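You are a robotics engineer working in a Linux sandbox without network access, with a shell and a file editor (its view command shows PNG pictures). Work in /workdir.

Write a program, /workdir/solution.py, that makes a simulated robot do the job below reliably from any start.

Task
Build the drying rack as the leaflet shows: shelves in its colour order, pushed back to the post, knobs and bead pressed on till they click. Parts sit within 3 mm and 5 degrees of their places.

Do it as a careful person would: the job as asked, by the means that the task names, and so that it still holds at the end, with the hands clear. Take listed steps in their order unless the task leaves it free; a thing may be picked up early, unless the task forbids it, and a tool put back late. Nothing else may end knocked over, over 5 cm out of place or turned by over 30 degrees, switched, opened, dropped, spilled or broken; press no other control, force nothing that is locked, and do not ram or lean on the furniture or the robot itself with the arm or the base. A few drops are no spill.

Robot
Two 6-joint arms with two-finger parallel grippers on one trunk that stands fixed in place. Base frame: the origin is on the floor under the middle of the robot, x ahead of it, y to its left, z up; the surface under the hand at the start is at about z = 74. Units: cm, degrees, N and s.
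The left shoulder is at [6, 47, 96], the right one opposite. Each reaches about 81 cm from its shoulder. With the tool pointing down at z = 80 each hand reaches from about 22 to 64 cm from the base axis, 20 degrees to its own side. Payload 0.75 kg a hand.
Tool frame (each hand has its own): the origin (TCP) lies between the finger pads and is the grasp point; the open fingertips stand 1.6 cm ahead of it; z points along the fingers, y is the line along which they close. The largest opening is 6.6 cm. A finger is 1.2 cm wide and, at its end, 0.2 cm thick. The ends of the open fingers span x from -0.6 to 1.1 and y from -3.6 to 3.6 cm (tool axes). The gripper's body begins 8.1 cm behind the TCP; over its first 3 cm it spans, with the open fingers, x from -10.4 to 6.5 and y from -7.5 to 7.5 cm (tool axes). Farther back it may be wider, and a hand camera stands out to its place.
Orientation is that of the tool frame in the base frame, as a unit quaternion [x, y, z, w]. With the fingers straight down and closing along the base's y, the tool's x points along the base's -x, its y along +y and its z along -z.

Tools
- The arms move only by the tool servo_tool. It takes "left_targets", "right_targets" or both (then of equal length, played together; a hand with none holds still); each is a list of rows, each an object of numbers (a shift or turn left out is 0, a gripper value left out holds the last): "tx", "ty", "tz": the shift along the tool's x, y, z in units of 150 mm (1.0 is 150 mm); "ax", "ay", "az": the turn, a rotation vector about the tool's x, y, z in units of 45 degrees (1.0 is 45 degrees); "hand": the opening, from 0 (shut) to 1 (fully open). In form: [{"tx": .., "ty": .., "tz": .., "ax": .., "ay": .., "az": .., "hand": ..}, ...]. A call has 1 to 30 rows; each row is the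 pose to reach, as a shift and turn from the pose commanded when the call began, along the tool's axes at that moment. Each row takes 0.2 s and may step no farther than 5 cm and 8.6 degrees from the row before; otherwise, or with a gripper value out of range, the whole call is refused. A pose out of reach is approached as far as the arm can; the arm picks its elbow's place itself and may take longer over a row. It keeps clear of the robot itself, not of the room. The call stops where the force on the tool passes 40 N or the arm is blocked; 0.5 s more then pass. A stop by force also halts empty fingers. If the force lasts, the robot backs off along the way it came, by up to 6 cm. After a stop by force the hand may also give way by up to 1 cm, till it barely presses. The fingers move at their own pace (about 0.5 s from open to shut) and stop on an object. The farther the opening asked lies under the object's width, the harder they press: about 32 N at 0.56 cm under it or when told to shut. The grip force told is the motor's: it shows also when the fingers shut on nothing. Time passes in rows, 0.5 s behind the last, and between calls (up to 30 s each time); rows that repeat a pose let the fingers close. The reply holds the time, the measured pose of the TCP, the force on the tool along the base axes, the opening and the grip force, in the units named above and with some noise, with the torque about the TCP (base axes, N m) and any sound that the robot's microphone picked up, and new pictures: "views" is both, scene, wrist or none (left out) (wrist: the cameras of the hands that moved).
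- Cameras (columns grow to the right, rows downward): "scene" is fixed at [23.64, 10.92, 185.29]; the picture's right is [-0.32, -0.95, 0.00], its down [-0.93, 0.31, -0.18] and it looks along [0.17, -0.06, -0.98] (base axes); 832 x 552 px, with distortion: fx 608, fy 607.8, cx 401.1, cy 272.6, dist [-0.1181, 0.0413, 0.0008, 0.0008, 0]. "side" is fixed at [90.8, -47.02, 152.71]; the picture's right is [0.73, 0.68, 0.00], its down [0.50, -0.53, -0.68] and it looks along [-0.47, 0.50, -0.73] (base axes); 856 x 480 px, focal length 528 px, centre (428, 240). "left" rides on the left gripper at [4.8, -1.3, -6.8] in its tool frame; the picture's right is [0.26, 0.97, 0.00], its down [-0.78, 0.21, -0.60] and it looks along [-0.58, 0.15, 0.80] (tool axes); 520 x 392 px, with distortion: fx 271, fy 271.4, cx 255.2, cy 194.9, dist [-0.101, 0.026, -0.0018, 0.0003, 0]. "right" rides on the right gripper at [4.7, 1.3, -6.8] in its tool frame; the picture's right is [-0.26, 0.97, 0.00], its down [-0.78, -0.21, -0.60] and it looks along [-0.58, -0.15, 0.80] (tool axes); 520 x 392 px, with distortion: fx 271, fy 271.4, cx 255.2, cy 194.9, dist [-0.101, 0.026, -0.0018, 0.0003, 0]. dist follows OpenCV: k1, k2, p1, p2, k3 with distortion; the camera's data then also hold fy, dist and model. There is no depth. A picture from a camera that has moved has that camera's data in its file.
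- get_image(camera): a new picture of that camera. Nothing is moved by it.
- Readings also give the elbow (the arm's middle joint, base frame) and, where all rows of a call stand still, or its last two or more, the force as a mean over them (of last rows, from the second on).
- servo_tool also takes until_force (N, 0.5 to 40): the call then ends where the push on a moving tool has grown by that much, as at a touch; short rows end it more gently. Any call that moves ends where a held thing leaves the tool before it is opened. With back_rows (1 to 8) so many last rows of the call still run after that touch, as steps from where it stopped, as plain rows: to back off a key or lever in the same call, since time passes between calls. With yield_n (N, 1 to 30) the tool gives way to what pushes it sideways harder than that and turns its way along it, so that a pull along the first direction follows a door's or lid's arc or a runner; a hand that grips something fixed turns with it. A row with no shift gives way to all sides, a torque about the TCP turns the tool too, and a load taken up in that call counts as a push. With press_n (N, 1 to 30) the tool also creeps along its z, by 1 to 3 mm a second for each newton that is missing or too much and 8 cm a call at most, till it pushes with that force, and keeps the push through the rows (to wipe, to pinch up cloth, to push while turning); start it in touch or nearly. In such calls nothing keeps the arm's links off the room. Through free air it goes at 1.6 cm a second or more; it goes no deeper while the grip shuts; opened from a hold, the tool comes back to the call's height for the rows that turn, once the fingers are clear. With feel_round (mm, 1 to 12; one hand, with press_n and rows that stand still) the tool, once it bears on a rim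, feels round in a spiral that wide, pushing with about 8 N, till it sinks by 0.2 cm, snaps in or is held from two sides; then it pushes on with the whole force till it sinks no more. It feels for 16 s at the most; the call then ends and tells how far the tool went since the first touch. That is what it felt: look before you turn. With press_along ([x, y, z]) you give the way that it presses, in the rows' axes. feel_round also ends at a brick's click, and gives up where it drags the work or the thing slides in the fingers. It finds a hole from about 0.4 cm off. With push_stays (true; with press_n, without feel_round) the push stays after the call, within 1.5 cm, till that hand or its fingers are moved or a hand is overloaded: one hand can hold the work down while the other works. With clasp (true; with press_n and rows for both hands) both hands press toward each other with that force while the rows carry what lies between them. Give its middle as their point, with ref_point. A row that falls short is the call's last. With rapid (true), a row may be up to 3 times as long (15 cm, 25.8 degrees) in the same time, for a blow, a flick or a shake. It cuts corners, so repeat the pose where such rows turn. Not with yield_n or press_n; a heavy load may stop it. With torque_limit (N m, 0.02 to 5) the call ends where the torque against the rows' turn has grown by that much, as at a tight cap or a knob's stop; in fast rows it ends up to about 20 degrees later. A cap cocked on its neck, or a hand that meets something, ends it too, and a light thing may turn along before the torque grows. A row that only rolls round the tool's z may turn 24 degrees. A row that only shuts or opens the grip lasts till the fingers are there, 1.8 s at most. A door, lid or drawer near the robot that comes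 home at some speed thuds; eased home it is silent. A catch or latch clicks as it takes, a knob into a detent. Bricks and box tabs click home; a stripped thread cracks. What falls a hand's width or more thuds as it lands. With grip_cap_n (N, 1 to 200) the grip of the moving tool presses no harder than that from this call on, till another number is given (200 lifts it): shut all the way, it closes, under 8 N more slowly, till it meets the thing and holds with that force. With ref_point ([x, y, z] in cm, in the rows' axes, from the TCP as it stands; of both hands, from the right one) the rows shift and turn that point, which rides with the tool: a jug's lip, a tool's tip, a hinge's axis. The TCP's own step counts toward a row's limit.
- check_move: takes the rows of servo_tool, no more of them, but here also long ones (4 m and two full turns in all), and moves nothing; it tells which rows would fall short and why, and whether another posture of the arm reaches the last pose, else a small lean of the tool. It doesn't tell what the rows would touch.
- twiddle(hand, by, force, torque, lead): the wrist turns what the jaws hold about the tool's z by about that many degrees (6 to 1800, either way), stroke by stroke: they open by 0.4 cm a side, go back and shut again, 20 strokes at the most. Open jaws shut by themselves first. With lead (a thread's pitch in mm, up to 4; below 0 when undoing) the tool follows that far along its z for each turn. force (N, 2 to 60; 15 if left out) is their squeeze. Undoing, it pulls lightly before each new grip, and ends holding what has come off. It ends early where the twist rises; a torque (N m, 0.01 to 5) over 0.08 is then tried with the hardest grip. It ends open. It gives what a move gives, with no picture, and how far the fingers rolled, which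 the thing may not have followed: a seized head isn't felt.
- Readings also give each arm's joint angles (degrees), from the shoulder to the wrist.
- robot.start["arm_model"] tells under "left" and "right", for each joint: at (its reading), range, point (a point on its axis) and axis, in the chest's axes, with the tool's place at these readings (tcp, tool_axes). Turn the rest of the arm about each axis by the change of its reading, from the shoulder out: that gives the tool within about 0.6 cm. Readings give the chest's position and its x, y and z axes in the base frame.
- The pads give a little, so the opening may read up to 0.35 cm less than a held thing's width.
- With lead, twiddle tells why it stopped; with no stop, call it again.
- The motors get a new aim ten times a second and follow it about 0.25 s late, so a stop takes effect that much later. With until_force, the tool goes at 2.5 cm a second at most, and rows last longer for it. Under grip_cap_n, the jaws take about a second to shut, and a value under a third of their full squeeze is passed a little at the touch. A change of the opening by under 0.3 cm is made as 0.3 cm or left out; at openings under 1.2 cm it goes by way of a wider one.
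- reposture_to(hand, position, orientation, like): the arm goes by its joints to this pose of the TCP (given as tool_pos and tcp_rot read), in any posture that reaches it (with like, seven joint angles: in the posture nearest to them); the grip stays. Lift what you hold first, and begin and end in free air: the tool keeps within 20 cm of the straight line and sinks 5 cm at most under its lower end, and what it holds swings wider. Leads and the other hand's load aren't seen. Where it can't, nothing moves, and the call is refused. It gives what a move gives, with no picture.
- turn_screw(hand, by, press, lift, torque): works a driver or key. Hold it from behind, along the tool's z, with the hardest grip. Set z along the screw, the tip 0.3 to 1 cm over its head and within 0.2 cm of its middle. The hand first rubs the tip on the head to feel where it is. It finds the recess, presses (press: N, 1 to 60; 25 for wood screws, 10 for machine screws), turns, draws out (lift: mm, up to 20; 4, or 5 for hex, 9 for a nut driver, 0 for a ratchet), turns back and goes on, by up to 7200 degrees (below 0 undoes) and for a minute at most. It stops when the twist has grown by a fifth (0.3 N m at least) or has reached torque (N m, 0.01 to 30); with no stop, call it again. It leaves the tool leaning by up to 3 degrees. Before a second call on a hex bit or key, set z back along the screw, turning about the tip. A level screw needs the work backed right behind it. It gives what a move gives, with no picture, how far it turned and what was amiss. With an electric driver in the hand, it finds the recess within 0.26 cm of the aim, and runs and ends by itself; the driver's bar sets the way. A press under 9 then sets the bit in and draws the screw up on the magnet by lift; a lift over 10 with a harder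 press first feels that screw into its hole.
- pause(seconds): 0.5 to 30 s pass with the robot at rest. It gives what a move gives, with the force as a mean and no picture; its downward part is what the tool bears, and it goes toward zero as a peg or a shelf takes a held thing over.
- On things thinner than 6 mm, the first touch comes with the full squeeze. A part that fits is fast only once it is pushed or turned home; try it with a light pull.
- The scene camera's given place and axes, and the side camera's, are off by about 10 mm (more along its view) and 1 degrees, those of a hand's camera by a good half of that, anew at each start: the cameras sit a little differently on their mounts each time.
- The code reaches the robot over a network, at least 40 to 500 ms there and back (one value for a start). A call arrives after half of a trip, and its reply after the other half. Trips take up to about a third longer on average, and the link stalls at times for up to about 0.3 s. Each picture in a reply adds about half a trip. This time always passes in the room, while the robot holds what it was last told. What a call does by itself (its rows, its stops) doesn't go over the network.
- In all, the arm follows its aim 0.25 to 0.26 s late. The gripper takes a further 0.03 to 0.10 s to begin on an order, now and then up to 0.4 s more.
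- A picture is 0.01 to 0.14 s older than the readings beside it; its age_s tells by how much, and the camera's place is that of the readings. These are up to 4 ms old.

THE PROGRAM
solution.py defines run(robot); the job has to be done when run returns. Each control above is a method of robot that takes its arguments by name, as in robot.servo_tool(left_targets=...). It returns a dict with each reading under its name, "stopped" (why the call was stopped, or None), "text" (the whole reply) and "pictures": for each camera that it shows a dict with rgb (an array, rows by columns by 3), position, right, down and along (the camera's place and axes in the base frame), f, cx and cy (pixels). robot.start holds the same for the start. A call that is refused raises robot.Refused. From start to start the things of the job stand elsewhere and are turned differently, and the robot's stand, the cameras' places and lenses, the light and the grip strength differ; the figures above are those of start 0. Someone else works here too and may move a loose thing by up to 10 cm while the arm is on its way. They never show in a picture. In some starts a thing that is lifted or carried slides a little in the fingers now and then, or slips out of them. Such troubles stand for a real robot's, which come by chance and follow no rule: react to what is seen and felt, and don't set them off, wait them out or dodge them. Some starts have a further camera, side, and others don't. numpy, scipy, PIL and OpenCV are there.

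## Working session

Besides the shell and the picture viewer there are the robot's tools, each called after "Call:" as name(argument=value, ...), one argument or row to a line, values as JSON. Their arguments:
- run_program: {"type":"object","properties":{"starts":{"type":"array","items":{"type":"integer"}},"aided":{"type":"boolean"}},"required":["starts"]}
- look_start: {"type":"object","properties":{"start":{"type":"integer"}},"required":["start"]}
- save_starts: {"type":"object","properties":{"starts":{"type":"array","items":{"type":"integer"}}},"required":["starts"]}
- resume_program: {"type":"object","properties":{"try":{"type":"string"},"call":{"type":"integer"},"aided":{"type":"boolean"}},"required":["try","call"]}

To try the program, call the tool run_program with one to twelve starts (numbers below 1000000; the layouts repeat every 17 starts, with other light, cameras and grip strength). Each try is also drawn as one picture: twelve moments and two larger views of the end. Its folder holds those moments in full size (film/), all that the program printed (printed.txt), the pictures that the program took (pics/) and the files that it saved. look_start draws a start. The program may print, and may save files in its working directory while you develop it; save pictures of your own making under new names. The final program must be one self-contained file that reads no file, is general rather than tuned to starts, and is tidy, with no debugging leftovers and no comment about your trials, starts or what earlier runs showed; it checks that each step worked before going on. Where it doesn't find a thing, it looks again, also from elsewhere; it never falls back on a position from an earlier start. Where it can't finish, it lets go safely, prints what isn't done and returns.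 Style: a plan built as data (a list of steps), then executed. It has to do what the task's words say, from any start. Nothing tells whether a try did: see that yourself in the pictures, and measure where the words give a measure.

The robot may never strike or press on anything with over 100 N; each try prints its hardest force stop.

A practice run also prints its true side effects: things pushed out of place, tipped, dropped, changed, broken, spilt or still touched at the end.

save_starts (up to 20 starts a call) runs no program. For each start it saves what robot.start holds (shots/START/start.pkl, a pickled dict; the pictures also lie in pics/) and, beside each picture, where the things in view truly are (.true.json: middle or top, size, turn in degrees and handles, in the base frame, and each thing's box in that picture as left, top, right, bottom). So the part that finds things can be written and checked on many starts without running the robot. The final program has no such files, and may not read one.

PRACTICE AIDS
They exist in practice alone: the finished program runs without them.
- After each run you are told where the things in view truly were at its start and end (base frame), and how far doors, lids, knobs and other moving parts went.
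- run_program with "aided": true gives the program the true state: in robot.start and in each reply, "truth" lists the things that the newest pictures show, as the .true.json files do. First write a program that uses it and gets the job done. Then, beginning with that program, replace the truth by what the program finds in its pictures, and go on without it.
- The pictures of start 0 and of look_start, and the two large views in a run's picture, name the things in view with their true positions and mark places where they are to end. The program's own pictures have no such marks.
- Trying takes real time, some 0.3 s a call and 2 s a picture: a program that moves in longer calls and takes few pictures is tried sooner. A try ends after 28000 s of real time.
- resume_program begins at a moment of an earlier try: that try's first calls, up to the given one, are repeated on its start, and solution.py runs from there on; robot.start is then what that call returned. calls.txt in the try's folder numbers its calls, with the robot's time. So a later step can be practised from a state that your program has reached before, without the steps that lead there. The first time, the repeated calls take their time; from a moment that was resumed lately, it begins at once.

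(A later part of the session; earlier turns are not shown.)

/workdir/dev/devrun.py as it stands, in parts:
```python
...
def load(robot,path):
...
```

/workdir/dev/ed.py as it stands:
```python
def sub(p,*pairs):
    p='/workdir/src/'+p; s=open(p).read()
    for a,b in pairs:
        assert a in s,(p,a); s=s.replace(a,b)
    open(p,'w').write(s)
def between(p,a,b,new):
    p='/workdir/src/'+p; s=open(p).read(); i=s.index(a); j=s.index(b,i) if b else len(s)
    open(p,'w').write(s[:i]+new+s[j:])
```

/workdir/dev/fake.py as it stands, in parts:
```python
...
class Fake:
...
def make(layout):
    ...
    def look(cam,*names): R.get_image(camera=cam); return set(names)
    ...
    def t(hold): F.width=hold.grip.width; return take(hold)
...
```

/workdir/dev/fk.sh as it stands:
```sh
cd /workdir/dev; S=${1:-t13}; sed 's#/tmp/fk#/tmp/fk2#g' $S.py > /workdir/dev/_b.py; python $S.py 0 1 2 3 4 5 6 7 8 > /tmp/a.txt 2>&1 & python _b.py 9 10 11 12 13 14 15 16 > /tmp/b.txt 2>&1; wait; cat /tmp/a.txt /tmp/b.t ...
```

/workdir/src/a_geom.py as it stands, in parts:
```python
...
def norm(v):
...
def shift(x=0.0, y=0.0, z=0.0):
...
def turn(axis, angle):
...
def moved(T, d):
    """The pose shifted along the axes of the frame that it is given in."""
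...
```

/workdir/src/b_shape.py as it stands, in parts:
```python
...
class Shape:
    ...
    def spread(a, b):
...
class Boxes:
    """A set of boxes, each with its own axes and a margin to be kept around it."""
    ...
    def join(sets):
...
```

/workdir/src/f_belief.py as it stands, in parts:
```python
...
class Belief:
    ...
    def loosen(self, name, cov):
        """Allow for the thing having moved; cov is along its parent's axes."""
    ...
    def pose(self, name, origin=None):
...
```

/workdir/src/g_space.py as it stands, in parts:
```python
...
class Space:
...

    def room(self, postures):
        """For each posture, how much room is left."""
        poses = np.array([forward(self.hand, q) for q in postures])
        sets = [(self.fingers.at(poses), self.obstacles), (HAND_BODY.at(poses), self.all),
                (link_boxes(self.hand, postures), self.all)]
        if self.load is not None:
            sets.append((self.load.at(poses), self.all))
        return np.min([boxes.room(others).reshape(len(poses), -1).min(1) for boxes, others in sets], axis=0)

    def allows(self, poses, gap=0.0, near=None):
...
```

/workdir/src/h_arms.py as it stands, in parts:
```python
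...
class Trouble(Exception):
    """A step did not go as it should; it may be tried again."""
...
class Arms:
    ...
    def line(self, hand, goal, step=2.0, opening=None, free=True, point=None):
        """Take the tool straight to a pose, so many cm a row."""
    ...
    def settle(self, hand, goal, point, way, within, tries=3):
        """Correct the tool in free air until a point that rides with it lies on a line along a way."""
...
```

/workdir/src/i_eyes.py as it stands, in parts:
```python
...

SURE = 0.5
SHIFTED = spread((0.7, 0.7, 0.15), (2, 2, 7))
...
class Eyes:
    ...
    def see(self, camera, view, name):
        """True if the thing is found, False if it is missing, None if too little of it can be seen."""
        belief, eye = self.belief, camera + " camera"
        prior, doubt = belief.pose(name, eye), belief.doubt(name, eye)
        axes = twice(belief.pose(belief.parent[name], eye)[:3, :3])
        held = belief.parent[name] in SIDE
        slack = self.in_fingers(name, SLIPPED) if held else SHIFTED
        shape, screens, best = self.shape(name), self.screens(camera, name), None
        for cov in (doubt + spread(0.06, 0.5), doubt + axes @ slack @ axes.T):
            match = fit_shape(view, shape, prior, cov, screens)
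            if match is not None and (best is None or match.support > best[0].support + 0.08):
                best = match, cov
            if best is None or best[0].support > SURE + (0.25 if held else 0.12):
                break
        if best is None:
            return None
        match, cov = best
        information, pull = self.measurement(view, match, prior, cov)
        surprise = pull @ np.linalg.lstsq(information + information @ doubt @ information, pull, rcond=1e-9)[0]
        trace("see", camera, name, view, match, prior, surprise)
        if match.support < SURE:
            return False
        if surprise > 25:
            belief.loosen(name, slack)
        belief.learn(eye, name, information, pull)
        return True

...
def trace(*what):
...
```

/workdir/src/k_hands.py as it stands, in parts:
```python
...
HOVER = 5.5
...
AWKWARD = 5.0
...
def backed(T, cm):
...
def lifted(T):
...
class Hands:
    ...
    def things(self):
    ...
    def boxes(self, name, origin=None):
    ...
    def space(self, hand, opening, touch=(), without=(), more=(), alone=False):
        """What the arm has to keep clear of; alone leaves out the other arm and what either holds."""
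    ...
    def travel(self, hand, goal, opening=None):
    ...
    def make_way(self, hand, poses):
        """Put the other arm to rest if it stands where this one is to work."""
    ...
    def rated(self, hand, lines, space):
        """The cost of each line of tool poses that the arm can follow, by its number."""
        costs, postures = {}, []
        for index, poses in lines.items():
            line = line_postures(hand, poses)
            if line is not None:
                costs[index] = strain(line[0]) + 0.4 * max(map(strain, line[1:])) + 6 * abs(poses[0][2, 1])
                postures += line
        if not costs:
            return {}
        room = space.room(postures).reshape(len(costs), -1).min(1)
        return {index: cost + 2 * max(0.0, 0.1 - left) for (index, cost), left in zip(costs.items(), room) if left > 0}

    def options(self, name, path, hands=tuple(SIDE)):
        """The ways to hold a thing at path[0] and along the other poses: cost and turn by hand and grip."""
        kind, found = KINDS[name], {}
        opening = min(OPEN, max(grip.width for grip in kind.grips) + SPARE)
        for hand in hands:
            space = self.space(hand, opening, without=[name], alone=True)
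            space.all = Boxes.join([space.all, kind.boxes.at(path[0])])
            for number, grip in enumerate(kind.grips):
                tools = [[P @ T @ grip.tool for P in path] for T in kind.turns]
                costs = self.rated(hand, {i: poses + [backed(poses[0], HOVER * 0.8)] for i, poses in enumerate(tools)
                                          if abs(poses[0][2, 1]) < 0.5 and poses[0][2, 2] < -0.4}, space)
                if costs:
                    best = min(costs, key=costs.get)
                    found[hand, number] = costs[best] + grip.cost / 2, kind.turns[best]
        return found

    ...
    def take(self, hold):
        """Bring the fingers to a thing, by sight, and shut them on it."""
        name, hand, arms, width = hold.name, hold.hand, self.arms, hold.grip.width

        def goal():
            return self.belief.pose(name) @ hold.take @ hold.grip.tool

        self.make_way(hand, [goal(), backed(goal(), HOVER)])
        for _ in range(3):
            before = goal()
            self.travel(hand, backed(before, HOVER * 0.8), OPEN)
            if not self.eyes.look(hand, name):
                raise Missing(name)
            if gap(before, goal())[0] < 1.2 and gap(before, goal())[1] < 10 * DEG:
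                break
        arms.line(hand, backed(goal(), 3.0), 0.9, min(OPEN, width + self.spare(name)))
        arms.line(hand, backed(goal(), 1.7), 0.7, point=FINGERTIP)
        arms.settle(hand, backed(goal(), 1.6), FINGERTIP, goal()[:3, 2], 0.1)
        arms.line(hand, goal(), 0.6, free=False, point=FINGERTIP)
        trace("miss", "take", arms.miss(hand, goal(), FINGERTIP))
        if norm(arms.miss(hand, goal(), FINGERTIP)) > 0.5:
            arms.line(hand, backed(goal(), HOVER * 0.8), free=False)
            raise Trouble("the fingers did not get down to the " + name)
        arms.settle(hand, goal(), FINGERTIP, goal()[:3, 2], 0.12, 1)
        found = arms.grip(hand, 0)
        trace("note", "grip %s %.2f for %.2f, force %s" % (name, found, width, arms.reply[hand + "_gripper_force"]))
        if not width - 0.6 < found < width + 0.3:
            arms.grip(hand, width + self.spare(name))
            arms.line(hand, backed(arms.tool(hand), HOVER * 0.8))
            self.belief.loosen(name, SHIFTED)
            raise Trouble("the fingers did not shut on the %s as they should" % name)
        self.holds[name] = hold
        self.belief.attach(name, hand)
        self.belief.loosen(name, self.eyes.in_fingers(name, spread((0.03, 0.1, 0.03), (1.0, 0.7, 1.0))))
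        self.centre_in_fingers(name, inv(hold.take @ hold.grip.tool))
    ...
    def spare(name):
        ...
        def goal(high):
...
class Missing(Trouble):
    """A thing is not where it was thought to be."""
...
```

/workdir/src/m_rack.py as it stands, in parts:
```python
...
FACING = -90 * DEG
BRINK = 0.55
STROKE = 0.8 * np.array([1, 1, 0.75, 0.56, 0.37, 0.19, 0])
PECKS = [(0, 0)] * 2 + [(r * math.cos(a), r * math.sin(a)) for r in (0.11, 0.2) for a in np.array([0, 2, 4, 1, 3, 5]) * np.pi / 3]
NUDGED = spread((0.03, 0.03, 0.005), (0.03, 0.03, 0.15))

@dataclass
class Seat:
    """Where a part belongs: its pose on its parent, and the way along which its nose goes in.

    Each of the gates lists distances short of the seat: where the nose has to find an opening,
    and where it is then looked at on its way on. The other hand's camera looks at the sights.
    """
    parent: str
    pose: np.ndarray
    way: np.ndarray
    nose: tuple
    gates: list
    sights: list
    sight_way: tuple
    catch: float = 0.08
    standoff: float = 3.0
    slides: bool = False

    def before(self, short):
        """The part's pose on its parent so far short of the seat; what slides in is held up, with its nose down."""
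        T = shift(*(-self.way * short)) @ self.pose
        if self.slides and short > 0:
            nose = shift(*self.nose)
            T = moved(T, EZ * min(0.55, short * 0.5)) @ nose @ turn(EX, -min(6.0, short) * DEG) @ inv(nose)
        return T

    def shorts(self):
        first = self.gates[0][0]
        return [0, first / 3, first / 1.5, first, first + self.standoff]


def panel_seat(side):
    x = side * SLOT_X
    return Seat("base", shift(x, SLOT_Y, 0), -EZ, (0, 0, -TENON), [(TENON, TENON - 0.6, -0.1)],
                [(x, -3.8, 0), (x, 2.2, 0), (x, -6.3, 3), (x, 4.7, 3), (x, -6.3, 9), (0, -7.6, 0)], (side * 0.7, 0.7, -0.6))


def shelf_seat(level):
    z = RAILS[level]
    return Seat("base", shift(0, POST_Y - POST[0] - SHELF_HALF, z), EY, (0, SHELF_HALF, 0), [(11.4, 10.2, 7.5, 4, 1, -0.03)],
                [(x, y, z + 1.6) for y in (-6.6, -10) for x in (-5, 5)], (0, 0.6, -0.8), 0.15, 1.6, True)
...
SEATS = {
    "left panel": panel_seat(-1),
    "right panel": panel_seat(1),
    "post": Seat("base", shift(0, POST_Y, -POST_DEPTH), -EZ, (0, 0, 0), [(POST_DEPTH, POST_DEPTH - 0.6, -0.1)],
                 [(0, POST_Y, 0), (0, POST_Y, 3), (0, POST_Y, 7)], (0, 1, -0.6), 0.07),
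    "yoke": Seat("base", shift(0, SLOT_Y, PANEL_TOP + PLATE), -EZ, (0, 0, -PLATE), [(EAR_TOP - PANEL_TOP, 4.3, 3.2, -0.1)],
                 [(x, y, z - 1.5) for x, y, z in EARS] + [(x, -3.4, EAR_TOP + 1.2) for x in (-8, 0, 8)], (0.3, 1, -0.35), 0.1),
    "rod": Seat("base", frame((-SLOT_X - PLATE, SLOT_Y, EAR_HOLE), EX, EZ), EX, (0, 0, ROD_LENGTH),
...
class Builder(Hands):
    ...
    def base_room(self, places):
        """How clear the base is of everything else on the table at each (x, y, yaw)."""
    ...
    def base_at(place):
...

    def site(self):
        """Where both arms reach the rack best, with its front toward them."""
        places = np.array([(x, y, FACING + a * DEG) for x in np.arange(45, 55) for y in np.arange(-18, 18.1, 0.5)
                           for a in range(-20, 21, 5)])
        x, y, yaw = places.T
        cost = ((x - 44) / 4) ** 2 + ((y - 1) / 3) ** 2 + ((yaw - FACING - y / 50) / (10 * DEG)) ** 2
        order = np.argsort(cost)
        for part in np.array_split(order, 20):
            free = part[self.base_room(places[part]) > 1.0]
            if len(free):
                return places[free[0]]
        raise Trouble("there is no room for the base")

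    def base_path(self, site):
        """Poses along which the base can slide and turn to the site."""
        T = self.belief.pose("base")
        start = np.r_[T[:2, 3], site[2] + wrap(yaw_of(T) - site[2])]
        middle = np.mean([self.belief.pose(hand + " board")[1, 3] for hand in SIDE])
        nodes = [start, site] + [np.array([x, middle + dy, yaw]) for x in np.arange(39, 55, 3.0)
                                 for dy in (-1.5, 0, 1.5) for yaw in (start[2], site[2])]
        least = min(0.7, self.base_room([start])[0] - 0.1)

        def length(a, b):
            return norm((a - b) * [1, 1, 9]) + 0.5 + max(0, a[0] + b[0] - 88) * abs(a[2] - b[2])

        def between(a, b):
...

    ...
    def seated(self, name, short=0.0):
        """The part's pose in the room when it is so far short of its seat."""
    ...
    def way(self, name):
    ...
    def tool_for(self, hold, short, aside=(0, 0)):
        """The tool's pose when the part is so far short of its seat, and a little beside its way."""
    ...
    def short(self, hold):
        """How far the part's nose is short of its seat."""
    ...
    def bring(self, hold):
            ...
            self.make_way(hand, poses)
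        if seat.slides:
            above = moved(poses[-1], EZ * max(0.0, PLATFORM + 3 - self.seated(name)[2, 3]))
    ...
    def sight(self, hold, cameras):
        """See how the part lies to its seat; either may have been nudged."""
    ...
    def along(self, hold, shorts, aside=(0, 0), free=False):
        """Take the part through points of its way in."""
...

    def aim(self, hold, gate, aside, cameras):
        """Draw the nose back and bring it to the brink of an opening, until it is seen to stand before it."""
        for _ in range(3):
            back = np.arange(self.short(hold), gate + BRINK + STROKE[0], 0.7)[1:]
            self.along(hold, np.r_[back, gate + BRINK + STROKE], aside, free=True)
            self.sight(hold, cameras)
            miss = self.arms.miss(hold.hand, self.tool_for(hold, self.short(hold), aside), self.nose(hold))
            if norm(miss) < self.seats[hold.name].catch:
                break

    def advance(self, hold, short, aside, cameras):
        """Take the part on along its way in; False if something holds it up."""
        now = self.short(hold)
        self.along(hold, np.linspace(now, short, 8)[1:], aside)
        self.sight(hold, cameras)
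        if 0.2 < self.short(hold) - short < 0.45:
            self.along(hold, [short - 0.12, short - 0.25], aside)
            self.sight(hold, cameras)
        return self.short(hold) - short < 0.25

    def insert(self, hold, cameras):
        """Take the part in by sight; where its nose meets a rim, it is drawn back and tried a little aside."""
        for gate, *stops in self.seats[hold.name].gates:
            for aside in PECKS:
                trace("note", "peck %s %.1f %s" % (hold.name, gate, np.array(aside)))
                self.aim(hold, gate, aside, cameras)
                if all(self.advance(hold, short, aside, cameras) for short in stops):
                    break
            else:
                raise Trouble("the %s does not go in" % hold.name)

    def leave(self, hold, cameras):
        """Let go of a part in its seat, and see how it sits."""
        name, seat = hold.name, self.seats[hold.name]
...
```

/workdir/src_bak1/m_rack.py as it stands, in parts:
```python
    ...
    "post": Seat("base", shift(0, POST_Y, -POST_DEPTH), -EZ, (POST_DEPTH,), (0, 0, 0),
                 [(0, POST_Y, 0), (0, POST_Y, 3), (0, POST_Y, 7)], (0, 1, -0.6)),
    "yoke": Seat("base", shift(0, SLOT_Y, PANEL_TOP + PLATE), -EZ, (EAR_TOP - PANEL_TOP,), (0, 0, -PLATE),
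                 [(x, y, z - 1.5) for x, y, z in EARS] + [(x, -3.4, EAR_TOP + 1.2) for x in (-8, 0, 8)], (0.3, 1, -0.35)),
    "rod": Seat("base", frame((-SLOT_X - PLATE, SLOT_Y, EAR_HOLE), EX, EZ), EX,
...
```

View /workdir/start0/pics/000_side.png

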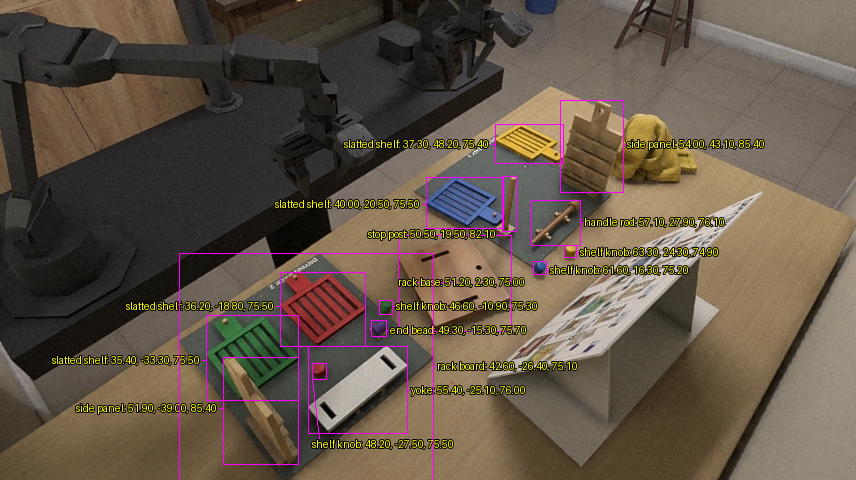

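```bash
cd /workdir; grep -v "  see" runs/018_start9/log.txt | sed -n 8,75p | cut -c1-150
```

```text
  28   48.0   miss take [ 0.03 -0.01  0.04]
  29   49.0   note grip base 2.20 for 2.22, force 30.2
  35   55.7 STEP left panel
  35   55.7   note choice left panel left cost 0.1 grip 13 stops 2
  40   62.1   miss take [-0.01 -0.08 -0.27]
  41   63.1   note grip left panel 0.86 for 0.86, force 30.6
  47   73.9   nose  3.17 [-0.67  0.06 -0.  ] [ 0.3   1.69 -0.12] [7.5, -8.4, 0.3] base [44.43  1.06 76.  ] [ 0.03 -0.    2.62]
  47   73.9   note peck left panel 1.6 [0 0]
  50   76.8   nose  1.97 [-0.41  0.27  0.  ] [-0.16  0.64  0.44] [7.4, -8.3, 1.2] base [44.43  1.05 76.  ] [ 0.05 -0.01  2.62]
  53   79.9   nose  2.24 [-0.06  0.1   0.  ] [-0.08  0.38  0.15] [6.6, -7.9, 0.2] base [44.43  1.03 76.  ] [ 0.06 -0.02  2.61]
  56   83.0   nose  1.98 [-0.16 -0.01  0.  ] [-0.28  0.45  0.24] [1.8, -2.1, -1.9] base [44.43  1.01 76.  ] [ 0.08 -0.02  2.61]
  59   85.9   nose  1.50 [ 0.02  0.01 -0.  ] [-0.33  0.24 -0.05] [8.9, -8.7, 8.1] base [44.44  1.01 76.  ] [ 0.08 -0.03  2.64]
  59   85.9   note peck left panel 1.6 [0 0]
  62   89.1   nose  1.88 [-0.01 -0.09  0.  ] [-0.35  0.33  0.03] [6.9, -8.6, 0.2] base [44.44  1.01 76.  ] [ 0.1  -0.04  2.64]
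  65   92.1   nose  1.74 [-0.16  0.05 -0.  ] [-0.4   0.31  0.33] [6.5, -8.2, 1.0] base [44.44  1.   76.  ] [ 0.11 -0.04  2.63]
  68   95.1   nose  2.34 [0.08 0.09 0.  ] [-0.14  0.14  0.11] [5.9, -6.3, 1.6] base [44.44  1.   76.  ] [ 0.12 -0.04  2.62]
  71   97.9   nose  1.56 [ 0.18  0.12 -0.  ] [-0.05  0.05 -0.16] [7.6, -8.2, 8.5] base [44.45  0.99 76.  ] [ 0.13 -0.04  2.62]
  71   97.9   note peck left panel 1.6 [0.11 0.  ]
  74  101.0   nose  2.22 [-0.06  0.07  0.  ] [-0.24  0.35  0.07] [7.1, -6.6, 1.4] base [44.44  0.99 76.  ] [ 0.13 -0.05  2.62]
  77  104.1   nose  2.10 [-0.21 -0.03  0.  ] [-0.38  0.52  0.05] [6.0, -7.5, 2.0] base [44.44  0.99 76.  ] [ 0.14 -0.05  2.64]
  80  107.1   nose  2.35 [-0.08  0.01 -0.  ] [-0.21  0.41 -0.03] [5.9, -5.9, 2.2] base [44.44  0.99 76.  ] [ 0.14 -0.05  2.62]
  83  110.0   nose  1.47 [-0.02  0.03  0.  ] [-0.28  0.23 -0.02] [5.9, -7.4, 6.9] base [44.45  0.99 76.  ] [ 0.15 -0.05  2.64]
  83  110.0   note peck left panel 1.6 [-0.05  0.1 ]
  86  113.2   nose  2.25 [ 0.08  0.15 -0.  ] [-0.14  0.09 -0.14] [4.7, -6.0, 1.8] base [44.45  0.99 76.  ] [ 0.16 -0.05  2.63]
  89  116.1   nose  1.58 [0.21 0.21 0.  ] [-0.31 -0.21  0.06] [9.1, -7.9, 10.5] base [44.45  0.98 76.  ] [ 0.16 -0.06  2.61]
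  89  116.1   note peck left panel 1.6 [-0.06 -0.1 ]
  92  119.3   nose  2.20 [ 0.21 -0.14  0.  ] [-0.27  0.19 -0.09] [4.7, -6.1, 1.9] base [44.45  0.98 76.  ] [ 0.17 -0.06  2.6 ]
  95  122.4   nose  2.12 [ 0.12 -0.13  0.  ] [-0.31  0.16  0.27] [2.5, -2.2, 0.4] base [44.44  0.98 76.  ] [ 0.17 -0.06  2.61]
  98  125.3   nose  1.12 [ 0.   -0.03 -0.  ] [-0.08  0.38  0.02] [4.5, -4.8, 2.1] base [44.44  0.99 76.  ] [ 0.18 -0.06  2.66]
 101  128.1   nose -0.04 [-0.01  0.01 -0.  ] [-0.34  0.2   0.14] [8.5, -9.1, 7.4] base [44.44  0.99 76.  ] [ 0.19 -0.06  2.68]
 105  131.9   seat left panel [ 0.03 -0.04  0.   -0.47 -0.1   0.24]
 105  131.9 STEP right panel
 105  131.9   note choice right panel right cost 0.2 grip 13 stops 2
 112  142.2   miss take [ 0.11 -0.1   0.11]
 114  144.2   note grip right panel 0.86 for 0.86, force 29.7
 120  154.3   nose  3.80 [0.5  0.12 0.  ] [ 0.32 -1.09  0.04] [-10.1, -13.6, -5.6] base [44.4   0.95 75.99] [-0.09 -0.1   2.54]
 120  154.3   note peck right panel 1.6 [0 0]
 123  157.3   nose  2.52 [0.02 0.21 0.  ] [ 0.24 -0.2  -0.23] [2.3, 3.4, 2.7] base [44.4   0.96 75.99] [-0.11 -0.11  2.51]
 126  160.4   nose  1.84 [ 0.11 -0.15 -0.  ] [-0.35 -0.28 -0.08] [-4.5, -4.2, -2.7] base [44.41  0.96 75.99] [-0.12 -0.11  2.52]
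 129  163.6   nose  2.00 [-0.03 -0.09 -0.  ] [-0.12 -0.11  0.09] [4.3, 5.0, 2.0] base [44.41  0.95 75.99] [-0.13 -0.1   2.51]
 132  166.5   nose  1.56 [-0.1   0.09  0.  ] [-0.07  0.08 -0.19] [5.6, 9.1, 12.9] base [44.42  0.96 75.98] [-0.15 -0.1   2.44]
 132  166.5   note peck right panel 1.6 [0 0]
 135  169.8   nose  1.63 [ 0.09 -0.17 -0.  ] [-0.42 -0.28  0.01] [2.2, 2.0, -0.3] base [44.43  0.97 75.98] [-0.17 -0.1   2.35]
 138  173.0   nose  1.93 [-0.01 -0.19 -0.  ] [-0.36 -0.17 -0.14] [5.2, 5.5, 2.5] base [44.43  0.98 75.98] [-0.19 -0.1   2.35]
 141  176.2   nose  2.15 [0.18 0.1  0.  ] [ 0.04 -0.46 -0.  ] [4.3, 6.4, 2.7] base [44.43  0.98 75.98] [-0.2 -0.1  2.4]
 144  179.3   nose  1.50 [-0.04  0.01  0.  ] [-0.21 -0.22 -0.25] [5.0, 8.9, 12.2] base [44.44  0.97 75.98] [-0.21 -0.1   2.39]
 144  179.3   note peck right panel 1.6 [0.11 0.  ]
 147  182.8   nose  1.76 [-0.05 -0.03  0.  ] [-0.13 -0.31 -0.05] [4.5, 6.1, 1.9] base [44.45  0.98 75.98] [-0.22 -0.1   2.36]
 150  185.8   nose  1.52 [-0.17  0.01 -0.  ] [-0.22 -0.14  0.02] [5.9, 8.8, 11.6] base [44.45  0.98 75.98] [-0.23 -0.1   2.37]
 150  185.8   note peck right panel 1.6 [-0.05  0.1 ]
 153  189.2   nose  2.06 [0.11 0.08 0.  ] [-0.38 -0.22 -0.3 ] [2.1, 2.8, 1.6] base [44.45  0.98 75.98] [-0.24 -0.1   2.41]
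 156  192.2   nose  1.57 [-0.19  0.14 -0.  ] [0.08 0.08 0.19] [6.1, 8.0, 12.5] base [44.45  0.97 75.98] [-0.25 -0.1   2.36]
 156  192.2   note peck right panel 1.6 [-0.06 -0.1 ]
 159  195.4   nose  2.09 [-0.08 -0.13  0.  ] [-0.22  0.   -0.09] [1.7, 2.9, 0.3] base [44.46  0.98 75.98] [-0.25 -0.1   2.38]
 162  198.6   nose  1.99 [-0.06 -0.18  0.  ] [-0.27 -0.   -0.21] [5.7, 5.3, 1.6] base [44.45  0.98 75.98] [-0.25 -0.1   2.42]
 165  201.7   nose  2.28 [-0.05 -0.16  0.  ] [-0.22  0.02 -0.01] [4.0, 5.5, 2.7] base [44.46  0.98 75.98] [-0.26 -0.1   2.38]
 168  204.8   nose  0.96 [ 0.01 -0.12  0.  ] [-0.04  0.05 -0.06] [4.4, 5.8, 1.7] base [44.46  0.98 75.98] [-0.27 -0.09  2.4 ]
 171  207.7   nose  0.07 [ 0.02 -0.11 -0.  ] [ 0.05  0.14 -0.01] [2.4, 3.7, 3.0] base [44.46  0.98 75.98] [-0.27 -0.09  2.42]
 175  211.6   seat right panel [-0.02 -0.13  0.03 -0.26  0.26 -0.09]
 175  211.6 STEP post
 175  211.6   note choice post left cost 0.5 grip 7 stops 2
 182  223.5   miss take [0.06 0.1  0.04]
 183  224.5   note grip post 1.04 for 1.19, force 29.9
 189  235.8   nose  4.79 [-1.85 -0.3   0.  ] [-2.1   8.2   0.86] [-11.8, 10.4, -2.0] base [44.52  0.94 75.96] [-0.22 -0.12  2.69]
 189  235.8   note peck post 1.8 [0 0]
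 192  239.1   nose  1.89 [-0.2  -0.44  0.  ] [-1.16  1.05 -0.78] [4.4, -4.3, 4.5] base [44.54  0.93 75.96] [-0.21 -0.13  2.71]
 195  242.6   nose  2.27 [-0.12 -0.11 -0.  ] [-0.28  0.42 -0.41] [2.4, -2.9, 2.8] base [44.53  0.94 75.96] [-0.21 -0.14  2.75]
 198  245.6   nose  2.53 [-0.14 -0.   -0.  ] [-0.48  0.44  0.1 ] [4.3, -4.0, 1.8] base [44.53  0.93 75.96] [-0.2  -0.15  2.77]
```

```bash
cd /workdir/dev; cat > /tmp/e1.py <<'EOF'
from ed import *
sub('g_space.py',('''    def room(self, postures):
        """For each posture, how much room is left."""
''','''    def rooms(self, postures):
        """For each posture, how much room is left to the fingers, the hand's body, the links and the load."""
'''),('''        return np.min([boxes.room(others).reshape(len(poses), -1).min(1) for boxes, others in sets], axis=0)
''','''        return np.array([boxes.room(others).reshape(len(poses), -1).min(1) for boxes, others in sets])

    def room(self, postures):
        return self.rooms(postures).min(0)
'''))
sub('k_hands.py',('''        room = space.room(postures).reshape(len(costs), -1).min(1)
        return {index: cost + 2 * max(0.0, 0.1 - left) for (index, cost), left in zip(costs.items(), room) if left > 0}
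''','''        rooms = space.rooms(postures).reshape(3, len(costs), -1).min(2).T
        return {index: cost + 2 * max(0.0, 0.1 - left[0]) + 1.2 * max(0.0, 1.6 - left[1:].min()) ** 2
                for (index, cost), left in zip(costs.items(), rooms) if left.min() > 0}
'''))
between('m_rack.py','@dataclass\nclass Seat','EARS = ','''@dataclass
class Seat:
    """Where a part belongs: its pose on its parent, and the way along which its nose goes in.

    Each of the gates lists distances short of the seat: where the nose has to find an opening,
    and where it is then checked on its way on. The course tells, for such distances, how far the nose
    is held back (y) and up (z), and how the part leans about x. The other hand's camera looks at the sights.
    """
    parent: str
    pose: np.ndarray
    way: np.ndarray
    nose: tuple
    gates: list
    sights: list
    sight_way: tuple
    course: tuple = ((0, 0, 0, 0),)
    standoff: float = 3.0

    def before(self, short):
        """The part's pose on its parent so far short of the seat."""
        shorts, *columns = np.transpose(self.course)
        y, z, lean = [np.interp(short, shorts, column) for column in columns]
        nose = shift(*self.nose)
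        return moved(self.pose, [0, y, z] - self.way * short) @ nose @ turn(EX, lean * DEG) @ inv(nose)

    def shorts(self):
        first = self.gates[0][0]
        return [0, first / 3, first / 1.5, first, first + self.standoff]


def panel_seat(side):
    """The tenon goes in by its front corner, is drawn against the slot's end and then set upright."""
    x = side * SLOT_X
    return Seat("base", shift(x, SLOT_Y, 0), -EZ, (0, -2.98, -TENON), [(TENON, TENON - 0.65, -0.1)],
                [(x, -3.8, 0), (x, 2.2, 0), (x, -6.3, 3), (x, 4.7, 3), (x, -6.3, 9), (0, -7.6, 0)], (side * 0.7, 0.7, -0.6),
                ((0.1, 0, 0, 0), (0.45, -0.15, 0, 0), (0.7, -0.2, 0, 3), (0.82, -0.2, 0, 7), (0.95, 0.4, 0, 9)))


def shelf_seat(level):
    """The shelf is held up with its back edge down, which slides along the rails."""
    z = RAILS[level]
    return Seat("base", shift(0, POST_Y - POST[0] - SHELF_HALF, z), EY, (0, SHELF_HALF, 0), [(11.4, 10.2, 7.5, 4, 1, -0.03)],
                [(x, y, z + 1.6) for y in (-6.6, -10) for x in (-5, 5)], (0, 0.6, -0.8),
                ((0, 0, 0, 0), (1.1, 0, 0.55, -1.1), (6, 0, 0.55, -6)), 1.6)


def knob_seat(colour):
    peg = PEG_TOP - SHELF_HIGH
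    return Seat(colour + " shelf", shift(0, PEG_Y, SHELF_HIGH + KNOB[1]), -EZ, (0, 0, -KNOB[1]), [(peg, peg - 0.55)],
                [(0, PEG_Y, PEG_TOP + 0.1), (-1.7, PEG_Y, 1), (1.7, PEG_Y, 1), (-4, -SHELF_HALF, 1), (4, -SHELF_HALF, 1)],
                (0, 0.5, -0.4), standoff=2.2)


''')
sub('m_rack.py',('(0, 1, -0.6), 0.07)','(0, 1, -0.6))'),('(0.3, 1, -0.35), 0.1)','(0.3, 1, -0.35))'),('if seat.slides:','if seat.way[1]:'),
 ('STROKE = 0.8 * np.array([1, 1, 0.75, 0.56, 0.37, 0.19, 0])','STROKE = 0.8 * np.array([1, 1, 0.7, 0.42, 0.18, 0])'),
 ('PECKS = [(0, 0)] * 2','PECKS = [(0, 0)] * 3'))
between('m_rack.py','    def aim(','    def leave(','''    def aim(self, hold, gate, aside, cameras):
        """Draw the nose back and bring it to the brink of an opening, until it is seen to stand before it."""
        for _ in range(3):
            back = np.arange(self.short(hold), gate + BRINK + STROKE[0], 0.7)[1:]
            self.along(hold, np.r_[back, gate + BRINK + STROKE], aside, free=not len(back))
            self.sight(hold, cameras)
            miss = self.arms.miss(hold.hand, self.tool_for(hold, self.short(hold), aside), self.nose(hold))
            if norm(miss) < 0.3:
                break

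    def advance(self, hold, start, short, aside, cameras):
        """Take the part on along its way in; False if something holds it up."""
        self.along(hold, np.linspace(start, short, 10 if start - short > 1 else 6)[1:], aside)
        trace("nose", self, hold)
        if 0.25 < self.short(hold) - short < 0.5:
            self.along(hold, [short - 0.1, short - 0.2], aside)
        if self.short(hold) - short < 0.3:
            self.sight(hold, cameras)
        return self.short(hold) - short < 0.3

    def insert(self, hold, cameras):
        """Take the part in by sight; where its nose meets a rim, it is drawn back and tried a little aside."""
        for gate, *stops in self.seats[hold.name].gates:
            for aside in PECKS:
                trace("note", "peck %s %.1f %s" % (hold.name, gate, np.array(aside)))
                self.aim(hold, gate, aside, cameras)
                starts = [self.short(hold)] + stops
                if all(self.advance(hold, a, b, aside, cameras) for a, b in zip(starts, stops)):
                    break
            else:
                raise Trouble("the %s does not go in" % hold.name)

''')
sub('i_eyes.py',('if match.support < SURE:','if match.support < (FAINT if surprise < 25 else SURE):'),('SURE = 0.5','SURE, FAINT = 0.5, 0.38'))
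EOF
python /tmp/e1.py
cat > t27.py <<'EOF'
from fake import *
os.makedirs('/tmp/fk',exist_ok=True); os.chdir('/tmp/fk')
for layout in map(int,sys.argv[1:]):
    b=make(layout); site=b.site(); print('layout',layout,'site',site[:2],(site[2]-FACING)/DEG,'post',b.belief.pose('post')[:2,3])
    o0=b.options('post',lifted(b.belief.pose('post')))
    print('  take',{h:sorted({k[1] for k in o0 if k[0]==h}) for h in SIDE})
    P=np.array([(x,y,FACING+a*DEG) for x in (43,45,47) for y in np.arange(-18,18,2.) for a in (-30,-15,0,15,30)])
    P=P[b.base_room(P)>0.8]
    for n in('left panel','right panel'): b.belief.put(n,SEATS[n].pose,spread(.05,.3),'base')
    out=[]
    for p in P:
        b.belief.local['base']=b.base_at(p)
        o1=b.options('post',[b.seated('post',d) for d in (0,1.8,4.8)])
        c=min([(round(o0[k][0]+o1[k][0],1),k) for k in o0 if k in o1],default=(99,None))
        out.append((c[0],int(p[0]),int(p[1]),round((p[2]-FACING)/DEG),c[1]))
    print('  ',len(P),sorted(out,key=lambda t:t[0])[:9])
EOF
(timeout 500 python t27.py 5 6 > /tmp/a.txt 2>&1 & timeout 500 python t27.py 10 14 > /tmp/b.txt 2>&1; wait; cat /tmp/a.txt /tmp/b.txt | sed 's/np.float64//g')
```

```text
layout 5 site [45. -5.] 0.0 post [50.8  9.2]
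  take {'left': [2, 3, 4, 5, 6, 7, 8, 9, 10, 11, 12, 13, 14, 15, 18, 19, 20, 21, 22, 23, 24, 25, 26, 27, 28, 29, 30, 31], 'right': [10, 11, 12, 13, 14, 15, 26, 27, 28, 29, 30, 31]}
   35 [((1.4), 43, -10, -15, ('right', 12)), ((1.4), 43, -8, -30, ('right', 12)), ((1.4), 43, -8, -15, ('right', 12)), ((1.4), 45, -10, -15, ('right', 12)), ((1.4), 45, -8, -30, ('right', 12)), ((1.4), 47, -8, -30, ('right', 12)), ((1.6), 45, -8, -15, ('right', 12)), ((2.2), 45, -6, -15, ('right', 12)), ((2.4), 43, -8, 30, ('left', 14))]
layout 6 site [45. -5.] 0.0 post [50.5  9.5]
  take {'left': [0, 1, 2, 3, 4, 5, 6, 7, 8, 9, 10, 11, 12, 13, 14, 15, 18, 19, 20, 21, 22, 23, 24, 25, 26, 27, 28, 29, 30, 31], 'right': [10, 11, 12, 13, 14, 15, 26, 27, 28, 29, 30, 31]}
   30 [((1.4), 43, -8, -30, ('right', 12)), ((1.4), 43, -8, -15, ('right', 12)), ((1.4), 45, -8, -30, ('right', 12)), ((1.4), 47, -8, -30, ('right', 12)), ((1.6), 45, -8, -15, ('right', 12)), ((2.2), 45, -6, -15, ('right', 12)), ((2.4), 43, -8, 30, ('left', 14)), ((2.8), 47, -10, -15, ('right', 12)), ((5.6), 45, -8, 30, ('left', 14))]
layout 10 site [46. -1.] 0.0 post [50.5 14.5]
  take {'left': [0, 1, 2, 3, 4, 5, 6, 7, 8, 9, 10, 11, 12, 13, 14, 15, 16, 17, 18, 19, 20, 21, 22, 23, 24, 25, 26, 27, 28, 29, 30, 31], 'right': [14, 15, 30, 31]}
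   27 [((0.3), 43, -4, 30, ('left', 7)), ((0.3), 43, -2, 15, ('left', 7)), ((0.3), 45, -2, 30, ('left', 7)), ((0.5), 45, -4, 30, ('left', 7)), ((0.5), 47, -2, 30, ('left', 7)), ((0.6), 43, -4, 15, ('left', 7)), ((0.6), 45, -2, 15, ('left', 7)), ((1.1), 43, -2, 0, ('left', 7)), ((2.0), 47, -4, 30, ('left', 7))]
layout 14 site [45. -4.] 0.0 post [45.5  9.5]
  take {'left': [0, 1, 2, 3, 4, 5, 6, 7, 8, 9, 10, 11, 12, 13, 14, 15, 16, 17, 18, 19, 20, 21, 22, 23, 24, 25, 26, 27, 28, 29, 30, 31], 'right': [8, 9, 10, 11, 12, 13, 14, 15, 24, 25, 26, 27, 28, 29, 30, 31]}
   33 [((0.9), 43, -8, -30, ('right', 10)), ((0.9), 43, -6, -15, ('right', 11)), ((0.9), 45, -8, -30, ('right', 10)), ((0.9), 47, -8, -30, ('right', 10)), ((1.1), 45, -8, -15, ('right', 10)), ((1.9), 45, -6, -15, ('right', 10)), ((2.0), 47, -10, -15, ('right', 10)), ((2.4), 43, -8, 30, ('left', 14)), ((2.4), 45, -12, 0, ('right', 25))]Traceback (most recent call last):
  File "/tmp/e1.py", line 1, in <module>
    from ed import *
ModuleNotFoundError: No module named 'ed'
```

```bash
cd /workdir/dev; export PYTHONPATH=/workdir/dev; python /tmp/e1.py; cat > /tmp/e2.py <<'EOF'
from ed import *
between('m_rack.py','    def site(self):','    def base_path','''    def site(self):
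        """Where both arms reach the rack best, with its front toward them, and one can bring the post in."""
        places = np.array([(x, y, FACING + a * DEG) for x in np.arange(45, 55, 1.5) for y in np.arange(-18, 18.1, 1.0)
                           for a in range(-21, 22, 7)])
        places = places[self.base_room(places) > 1.0]
        x, y, yaw = places.T
        costs = ((x - 44) / 4) ** 2 + ((y - 1) / 6) ** 2 + ((yaw - FACING - y / 50) / (14 * DEG)) ** 2
        taking, best = self.options("post", lifted(self.belief.pose("post"))), (np.inf, None)
        for index in np.argsort(costs)[:60]:
            if costs[index] + 0.5 < best[0]:
                base = self.base_at(places[index])
                standing = {name: base @ SEATS[name].pose for name in ("left panel", "right panel")}
                path = [base @ SEATS["post"].before(d) for d in SEATS["post"].shorts()[::2]]
                putting = self.options("post", path, keys=taking, instead={"base": base, **standing})
                cost = costs[index] + min([2 * AWKWARD] + [taking[key][0] + putting[key][0] for key in putting])
                best = min(best, (cost, index))
        if best[1] is None:
            raise Trouble("there is no room for the base")
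        return places[best[1]]

''')
sub('k_hands.py',('''    def options(self, name, path, hands=tuple(SIDE)):
        """The ways to hold a thing at path[0] and along the other poses: cost and turn by hand and grip."""
        kind, found = KINDS[name], {}
''','''    def options(self, name, path, hands=tuple(SIDE), keys=None, instead=None):
        """The ways to hold a thing at path[0] and along the other poses: cost and turn by hand and grip.

        keys limits the hands and grips; instead gives other poses for some things.
        """
        kind, found, instead = KINDS[name], {}, instead or {}
'''),('''            space = self.space(hand, opening, without=[name], alone=True)
            space.all = Boxes.join([space.all, kind.boxes.at(path[0])])
            for number, grip in enumerate(kind.grips):
''','''            more = [KINDS[other].boxes.at(T) for other, T in instead.items()]
            space = self.space(hand, opening, without=[name, *instead], more=more, alone=True)
            space.all = Boxes.join([space.all, kind.boxes.at(path[0])])
            for number, grip in enumerate(kind.grips):
                if keys is not None and (hand, number) not in keys:
                    continue
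'''))
between('k_hands.py','        self.make_way(hand, [goal(), backed(goal(), HOVER)])','        arms.settle(hand, goal(), FINGERTIP, goal()[:3, 2], 0.12, 1)','''        self.make_way(hand, [goal(), backed(goal(), HOVER)])
        for _ in range(3):
            before = goal()
            self.travel(hand, backed(before, HOVER * 0.8), OPEN)
            if not self.eyes.look(hand, name):
                raise Missing(name)
            if gap(before, goal())[0] < 1.2 and gap(before, goal())[1] < 10 * DEG:
                break
        arms.line(hand, backed(goal(), 3.0), 0.9, min(OPEN, width + self.spare(name)))
        arms.line(hand, backed(goal(), 1.7), 0.7, point=FINGERTIP)
        arms.settle(hand, backed(goal(), 1.6), FINGERTIP, goal()[:3, 2], 0.1)
        arms.line(hand, goal(), 0.6, free=False, point=FINGERTIP)
        trace("miss", "take", arms.miss(hand, goal(), FINGERTIP))
        if 0.35 < norm(arms.miss(hand, goal(), FINGERTIP)) < 0.8:
            arms.line(hand, goal(), 0.3, free=False, point=FINGERTIP)
        if norm(arms.miss(hand, goal(), FINGERTIP)) > 0.45:
            arms.line(hand, backed(goal(), HOVER * 0.8), free=False)
            self.belief.loosen(name, SHIFTED / 4)
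            raise Trouble("the fingers did not get down to the " + name)
''')
EOF
python /tmp/e2.py; bash fk.sh
```

```text
Traceback (most recent call last):
  File "/workdir/dev/t13.py", line 1, in <module>
    from fake import *
  File "/workdir/dev/fake.py", line 2, in <module>
    import devrun
  File "/workdir/dev/devrun.py", line 2, in <module>
    import lib
  File "/workdir/dev/lib.py", line 4, in <module>
    exec(compile(open(_here+/+_f).read(),_here+/+_f,exec),globals())
    ~~~~^^^^^^^^^^^^^^^^^^^^^^^^^^^^^^^^^^^^^^^^^^^^^^^^^^^^^^^^^^^^^^^^^^
  File "/workdir/src/_head.py", line 4, in <module>
    import cv2
ModuleNotFoundError: No module named cv2
Traceback (most recent call last):
  File "/workdir/dev/_b.py", line 1, in <module>
    from fake import *
  File "/workdir/dev/fake.py", line 2, in <module>
    import devrun
  File "/workdir/dev/devrun.py", line 2, in <module>
    import lib
  File "/workdir/dev/lib.py", line 4, in <module>
    exec(compile(open(_here+/+_f).read(),_here+/+_f,exec),globals())
    ~~~~^^^^^^^^^^^^^^^^^^^^^^^^^^^^^^^^^^^^^^^^^^^^^^^^^^^^^^^^^^^^^^^^^^
  File "/workdir/src/_head.py", line 4, in <module>
    import cv2
ModuleNotFoundError: No module named cv2
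```

```bash
cd /workdir/dev; grep -c "course" ../src/m_rack.py; bash fk.sh
```

```text
3
0 33s  189  292.1  [site [45.    5.   -1.45], L L 0.0g11, R R 0.3g15, post L 0.5g5, yoke R 1.5g32, rod L 0.0g4, no clear way for the R arm, no clear way for the R arm, FAIL rod no clear way for the R arm, bead R 0.3g6, FAIL bead no clear way for the R arm, blue L 0.3g10, blue knob L 0.4g4, green R 4.5g13, FAIL green no clear way for the R arm, green knob R 0.2g4, FAIL green knob no clear way for the R arm, yellow L 0.2g8, FAIL yellow no clear way for the R arm, yellow knob L 0.2g5, no clear way for the R arm, no clear way for the R arm, FAIL yellow knob no clear way for the R arm, red R 0.4g13, FAIL red no clear way for the R arm, red knob R 0.1g2, FAIL red knob no clear way for the R arm] []
1 34s  180  270.2  [site [45.    5.   -1.45], L L 0.0g11, R R 0.3g15, post L 0.5g5, yoke R 1.5g32, rod L 0.0g4, no clear way for the R arm, no clear way for the R arm, FAIL rod no clear way for the R arm, bead R 0.3g6, FAIL bead no clear way for the R arm, blue L 3.8g6, FAIL blue no clear way for the R arm, blue knob L 0.2g4, green R 0.1g3 stops 3, FAIL green no clear way for the R arm, green knob R 0.3g4, FAIL green knob no clear way for the R arm, yellow L 1.7g23, FAIL yellow no clear way for the R arm, yellow knob L 0.0g0, no clear way for the R arm, no clear way for the R arm, FAIL yellow knob no clear way for the R arm, red R 3.7g27, FAIL red no clear way for the R arm, red knob R 0.1g2, FAIL red knob no clear way for the R arm] []
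2 29s  167  253.7  [site [45.    5.   -1.45], L L 0.0g11, R R 0.3g15, post L 0.5g5, yoke R 1.5g32, rod L 0.0g4, no clear way for the R arm, no clear way for the R arm, FAIL rod no clear way for the R arm, bead R 0.3g6, FAIL bead no clear way for the R arm, blue L 2.6g6, FAIL blue no clear way for the R arm, blue knob L 6.5g14 stops 3, blue knob R 2.3g11, FAIL blue knob no clear way for the R arm, green R 2.4g33, FAIL green no clear way for the R arm, green knob R 0.2g4, FAIL green knob no clear way for the R arm, yellow L 0.4g9, FAIL yellow no clear way for the R arm, yellow knob L 0.0g1, no clear way for the R arm, no clear way for the R arm, FAIL yellow knob no clear way for the R arm, red R 0.2g13, FAIL red no clear way for the R arm, red knob R 0.1g2, FAIL red knob no clear way for the R arm] []
3 18s  340  523.6  [site [46.5  10.   -1.45], L L 0.0g11, R R 1.1g19, post L 0.2g5, FAIL yoke no hand can take the yoke to its place (32, 31), rod L 0.0g4, bead R 1.4g8, blue L 2.8g6, blue knob L 0.4g4, green R 3.6g15, green knob R 0.6g6, yellow L 0.1g10, yellow knob L 2.1g8, red L 2.8g21, red knob R 0.6g7] []
4 27s  180  288.3  [site [45.    5.   -1.45], L L 0.0g11, R R 0.2g14, post L 0.5g5, yoke R 1.5g32, rod L 0.0g4, no clear way for the R arm, no clear way for the R arm, FAIL rod no clear way for the R arm, bead R 0.3g6, FAIL bead no clear way for the R arm, blue L 4.2g6, FAIL blue no clear way for the R arm, blue knob L 0.2g4, green R 0.9g15, FAIL green no clear way for the R arm, green knob R 0.2g4, FAIL green knob no clear way for the R arm, yellow L 0.1g9, FAIL yellow no clear way for the R arm, yellow knob L 0.5g4, no clear way for the R arm, no clear way for the R arm, red R 0.9g11, FAIL red no clear way for the R arm, red knob R 0.1g2, FAIL red knob no clear way for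 the R arm] []
failed red knob KeyError(red knob)
5 23s  [site [45.   -7.   -1.94], L L 0.5g17, R R 0.0g11, FAIL post no hand can take the post to its place (28, 28), yoke R 0.1g7, rod L 1.8g2, bead R 0.0g2, blue L 2.1g6, blue knob L 0.2g4, green R 0.1g10, green knob R 0.2g5, yellow L 1.1g9, yellow knob L 0.5g7, red R 0.0g3] []
6 26s  374  576.2  [site [45.   -7.   -1.94], L L 0.5g17, R R 0.0g11, post R 5.5g27, yoke R 0.1g7, rod L 1.8g2, bead R 0.0g2, blue L 0.2g8, blue knob L 0.2g4, green R 0.1g10, green knob R 0.3g4, yellow L 0.4g8, yellow knob L 0.2g4, red R 0.0g3, red knob R 0.0g0] []
7 21s  345  518.5  [site [46.5   1.   -1.45], L L 0.1g13, R R 0.2g15, post L 3.1g7, yoke R 1.3g3, rod L 0.1g3, bead R 0.3g7, FAIL blue no hand can take the blue to its place (0, 22), blue knob L 0.2g4, green R 0.1g10, green knob R 0.3g4, yellow L 0.0g9, yellow knob L 0.1g3, red R 0.2g7, red knob R 0.1g3] []
8 26s  160  240.3  [site [45.    5.   -1.45], L L 0.0g11, R R 0.2g14, post L 0.5g5, yoke R 1.5g32, rod L 0.0g4, no clear way for the R arm, no clear way for the R arm, FAIL rod no clear way for the R arm, bead R 0.3g6, FAIL bead no clear way for the R arm, blue L 4.2g6, FAIL blue no clear way for the R arm, blue knob L 0.3g2, FAIL blue knob no clear way for the R arm, green R 0.1g2 stops 3, FAIL green no clear way for the R arm, green knob R 0.2g4, FAIL green knob no clear way for the R arm, yellow L 2.1g23, FAIL yellow no clear way for the R arm, yellow knob L 0.6g7, FAIL yellow knob no clear way for the R arm, red R 3.6g27, FAIL red no clear way for the R arm, red knob R 0.1g2, FAIL red knob no clear way for the R arm] []
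9 30s  372  553.7  [site [45.    1.   -1.57], L L 0.1g13, R R 0.1g13, post L 3.0g7, yoke R 1.0g3, rod L 0.1g3, bead R 0.1g4, blue L 3.7g6, blue knob L 0.2g4, green R 0.1g10, green knob R 0.3g4, yellow L 1.0g25, yellow knob L 0.3g5, red R 0.8g25, red knob R 0.1g3] []
10 30s  391  595.7  [site [45.   -1.   -1.45], L L 0.1g13, R R 0.1g13, post L 3.2g7, yoke R 0.6g5, rod L 0.1g3, bead R 0.1g5, blue L 0.1g8, blue knob L 0.4g4, green R 4.0g6, green knob R 5.2g15 stops 3, green knob R 4.8g10, yellow L 0.9g25, yellow knob L 0.1g2, red R 0.0g5, red knob R 0.0g1] []
11 26s  169  259.1  [site [45.    5.   -1.45], L L 0.0g11, R R 0.2g14, post L 0.5g5, yoke R 1.5g32, rod L 0.0g4, no clear way for the R arm, no clear way for the R arm, FAIL rod no clear way for the R arm, bead R 0.3g6, FAIL bead no clear way for the R arm, blue L 4.2g6, FAIL blue no clear way for the R arm, blue knob L 0.2g4, green R 0.3g10, FAIL green no clear way for the R arm, green knob R 0.2g4, FAIL green knob no clear way for the R arm, yellow L 2.1g23, FAIL yellow no clear way for the R arm, yellow knob L 1.1g6, FAIL yellow knob no clear way for the R arm, red R 3.5g27, FAIL red no clear way for the R arm, red knob R 0.1g2, FAIL red knob no clear way for the R arm] []
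12 26s  385  589.4  [site [45.    0.   -1.45], L L 0.1g13, R R 0.1g13, post L 2.9g7, yoke R 1.0g3, rod L 0.1g3, bead R 0.1g4, blue L 1.4g6, blue knob L 0.5g4, green R 0.0g3 stops 3, green R 0.1g10, green knob R 0.2g4, yellow L 0.5g25, yellow knob L 1.9g9, red R 0.0g4, red knob R 0.0g1] []
13 28s  373  556.0  [site [45.    1.   -1.57], L L 0.1g13, R R 0.1g13, post L 3.0g7, yoke R 1.0g3, rod L 0.1g3, bead R 0.1g5, blue L 2.2g6, blue knob L 0.3g4, green R 0.1g10, green knob R 0.3g4, yellow L 0.0g9, yellow knob L 0.1g0, red R 0.0g8, red knob R 0.1g3] []
14 23s  361  549.6  [site [45.   -6.   -1.94], L L 0.3g14, R R 0.0g11, post R 1.6g12, yoke R 0.1g7, rod L 1.5g0, bead R 0.0g2, blue L 3.5g6, blue knob L 0.6g7, green R 0.1g10, green knob R 0.2g4, yellow L 0.0g9, yellow knob L 1.9g9, red R 0.1g3, red knob R 0.0g0] []
15 29s  356  532.0  [site [45.    1.   -1.57], L L 0.1g13, R R 0.1g13, post L 3.0g7, yoke R 1.0g3, rod L 0.1g3, bead R 0.1g5, blue L 3.7g6, blue knob L 0.3g4, green R 0.2g3 stops 3, FAIL green no clear way for the R arm, green knob R 0.3g4, yellow L 0.1g10, yellow knob L 0.1g0, red R 0.8g25, red knob R 0.1g3] []
16 27s  389  591.2  [site [45.    1.   -1.57], L L 0.1g13, R R 0.1g13, post L 3.0g7, yoke R 1.0g3, rod L 0.1g3, bead R 0.1g5, blue L 1.3g19 stops 3, blue L 0.1g8, blue knob L 0.6g7, green R 0.1g10, green knob R 0.3g4, yellow L 0.6g25, yellow knob L 0.1g3, red R 0.2g7, red knob R 0.1g3] []
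```

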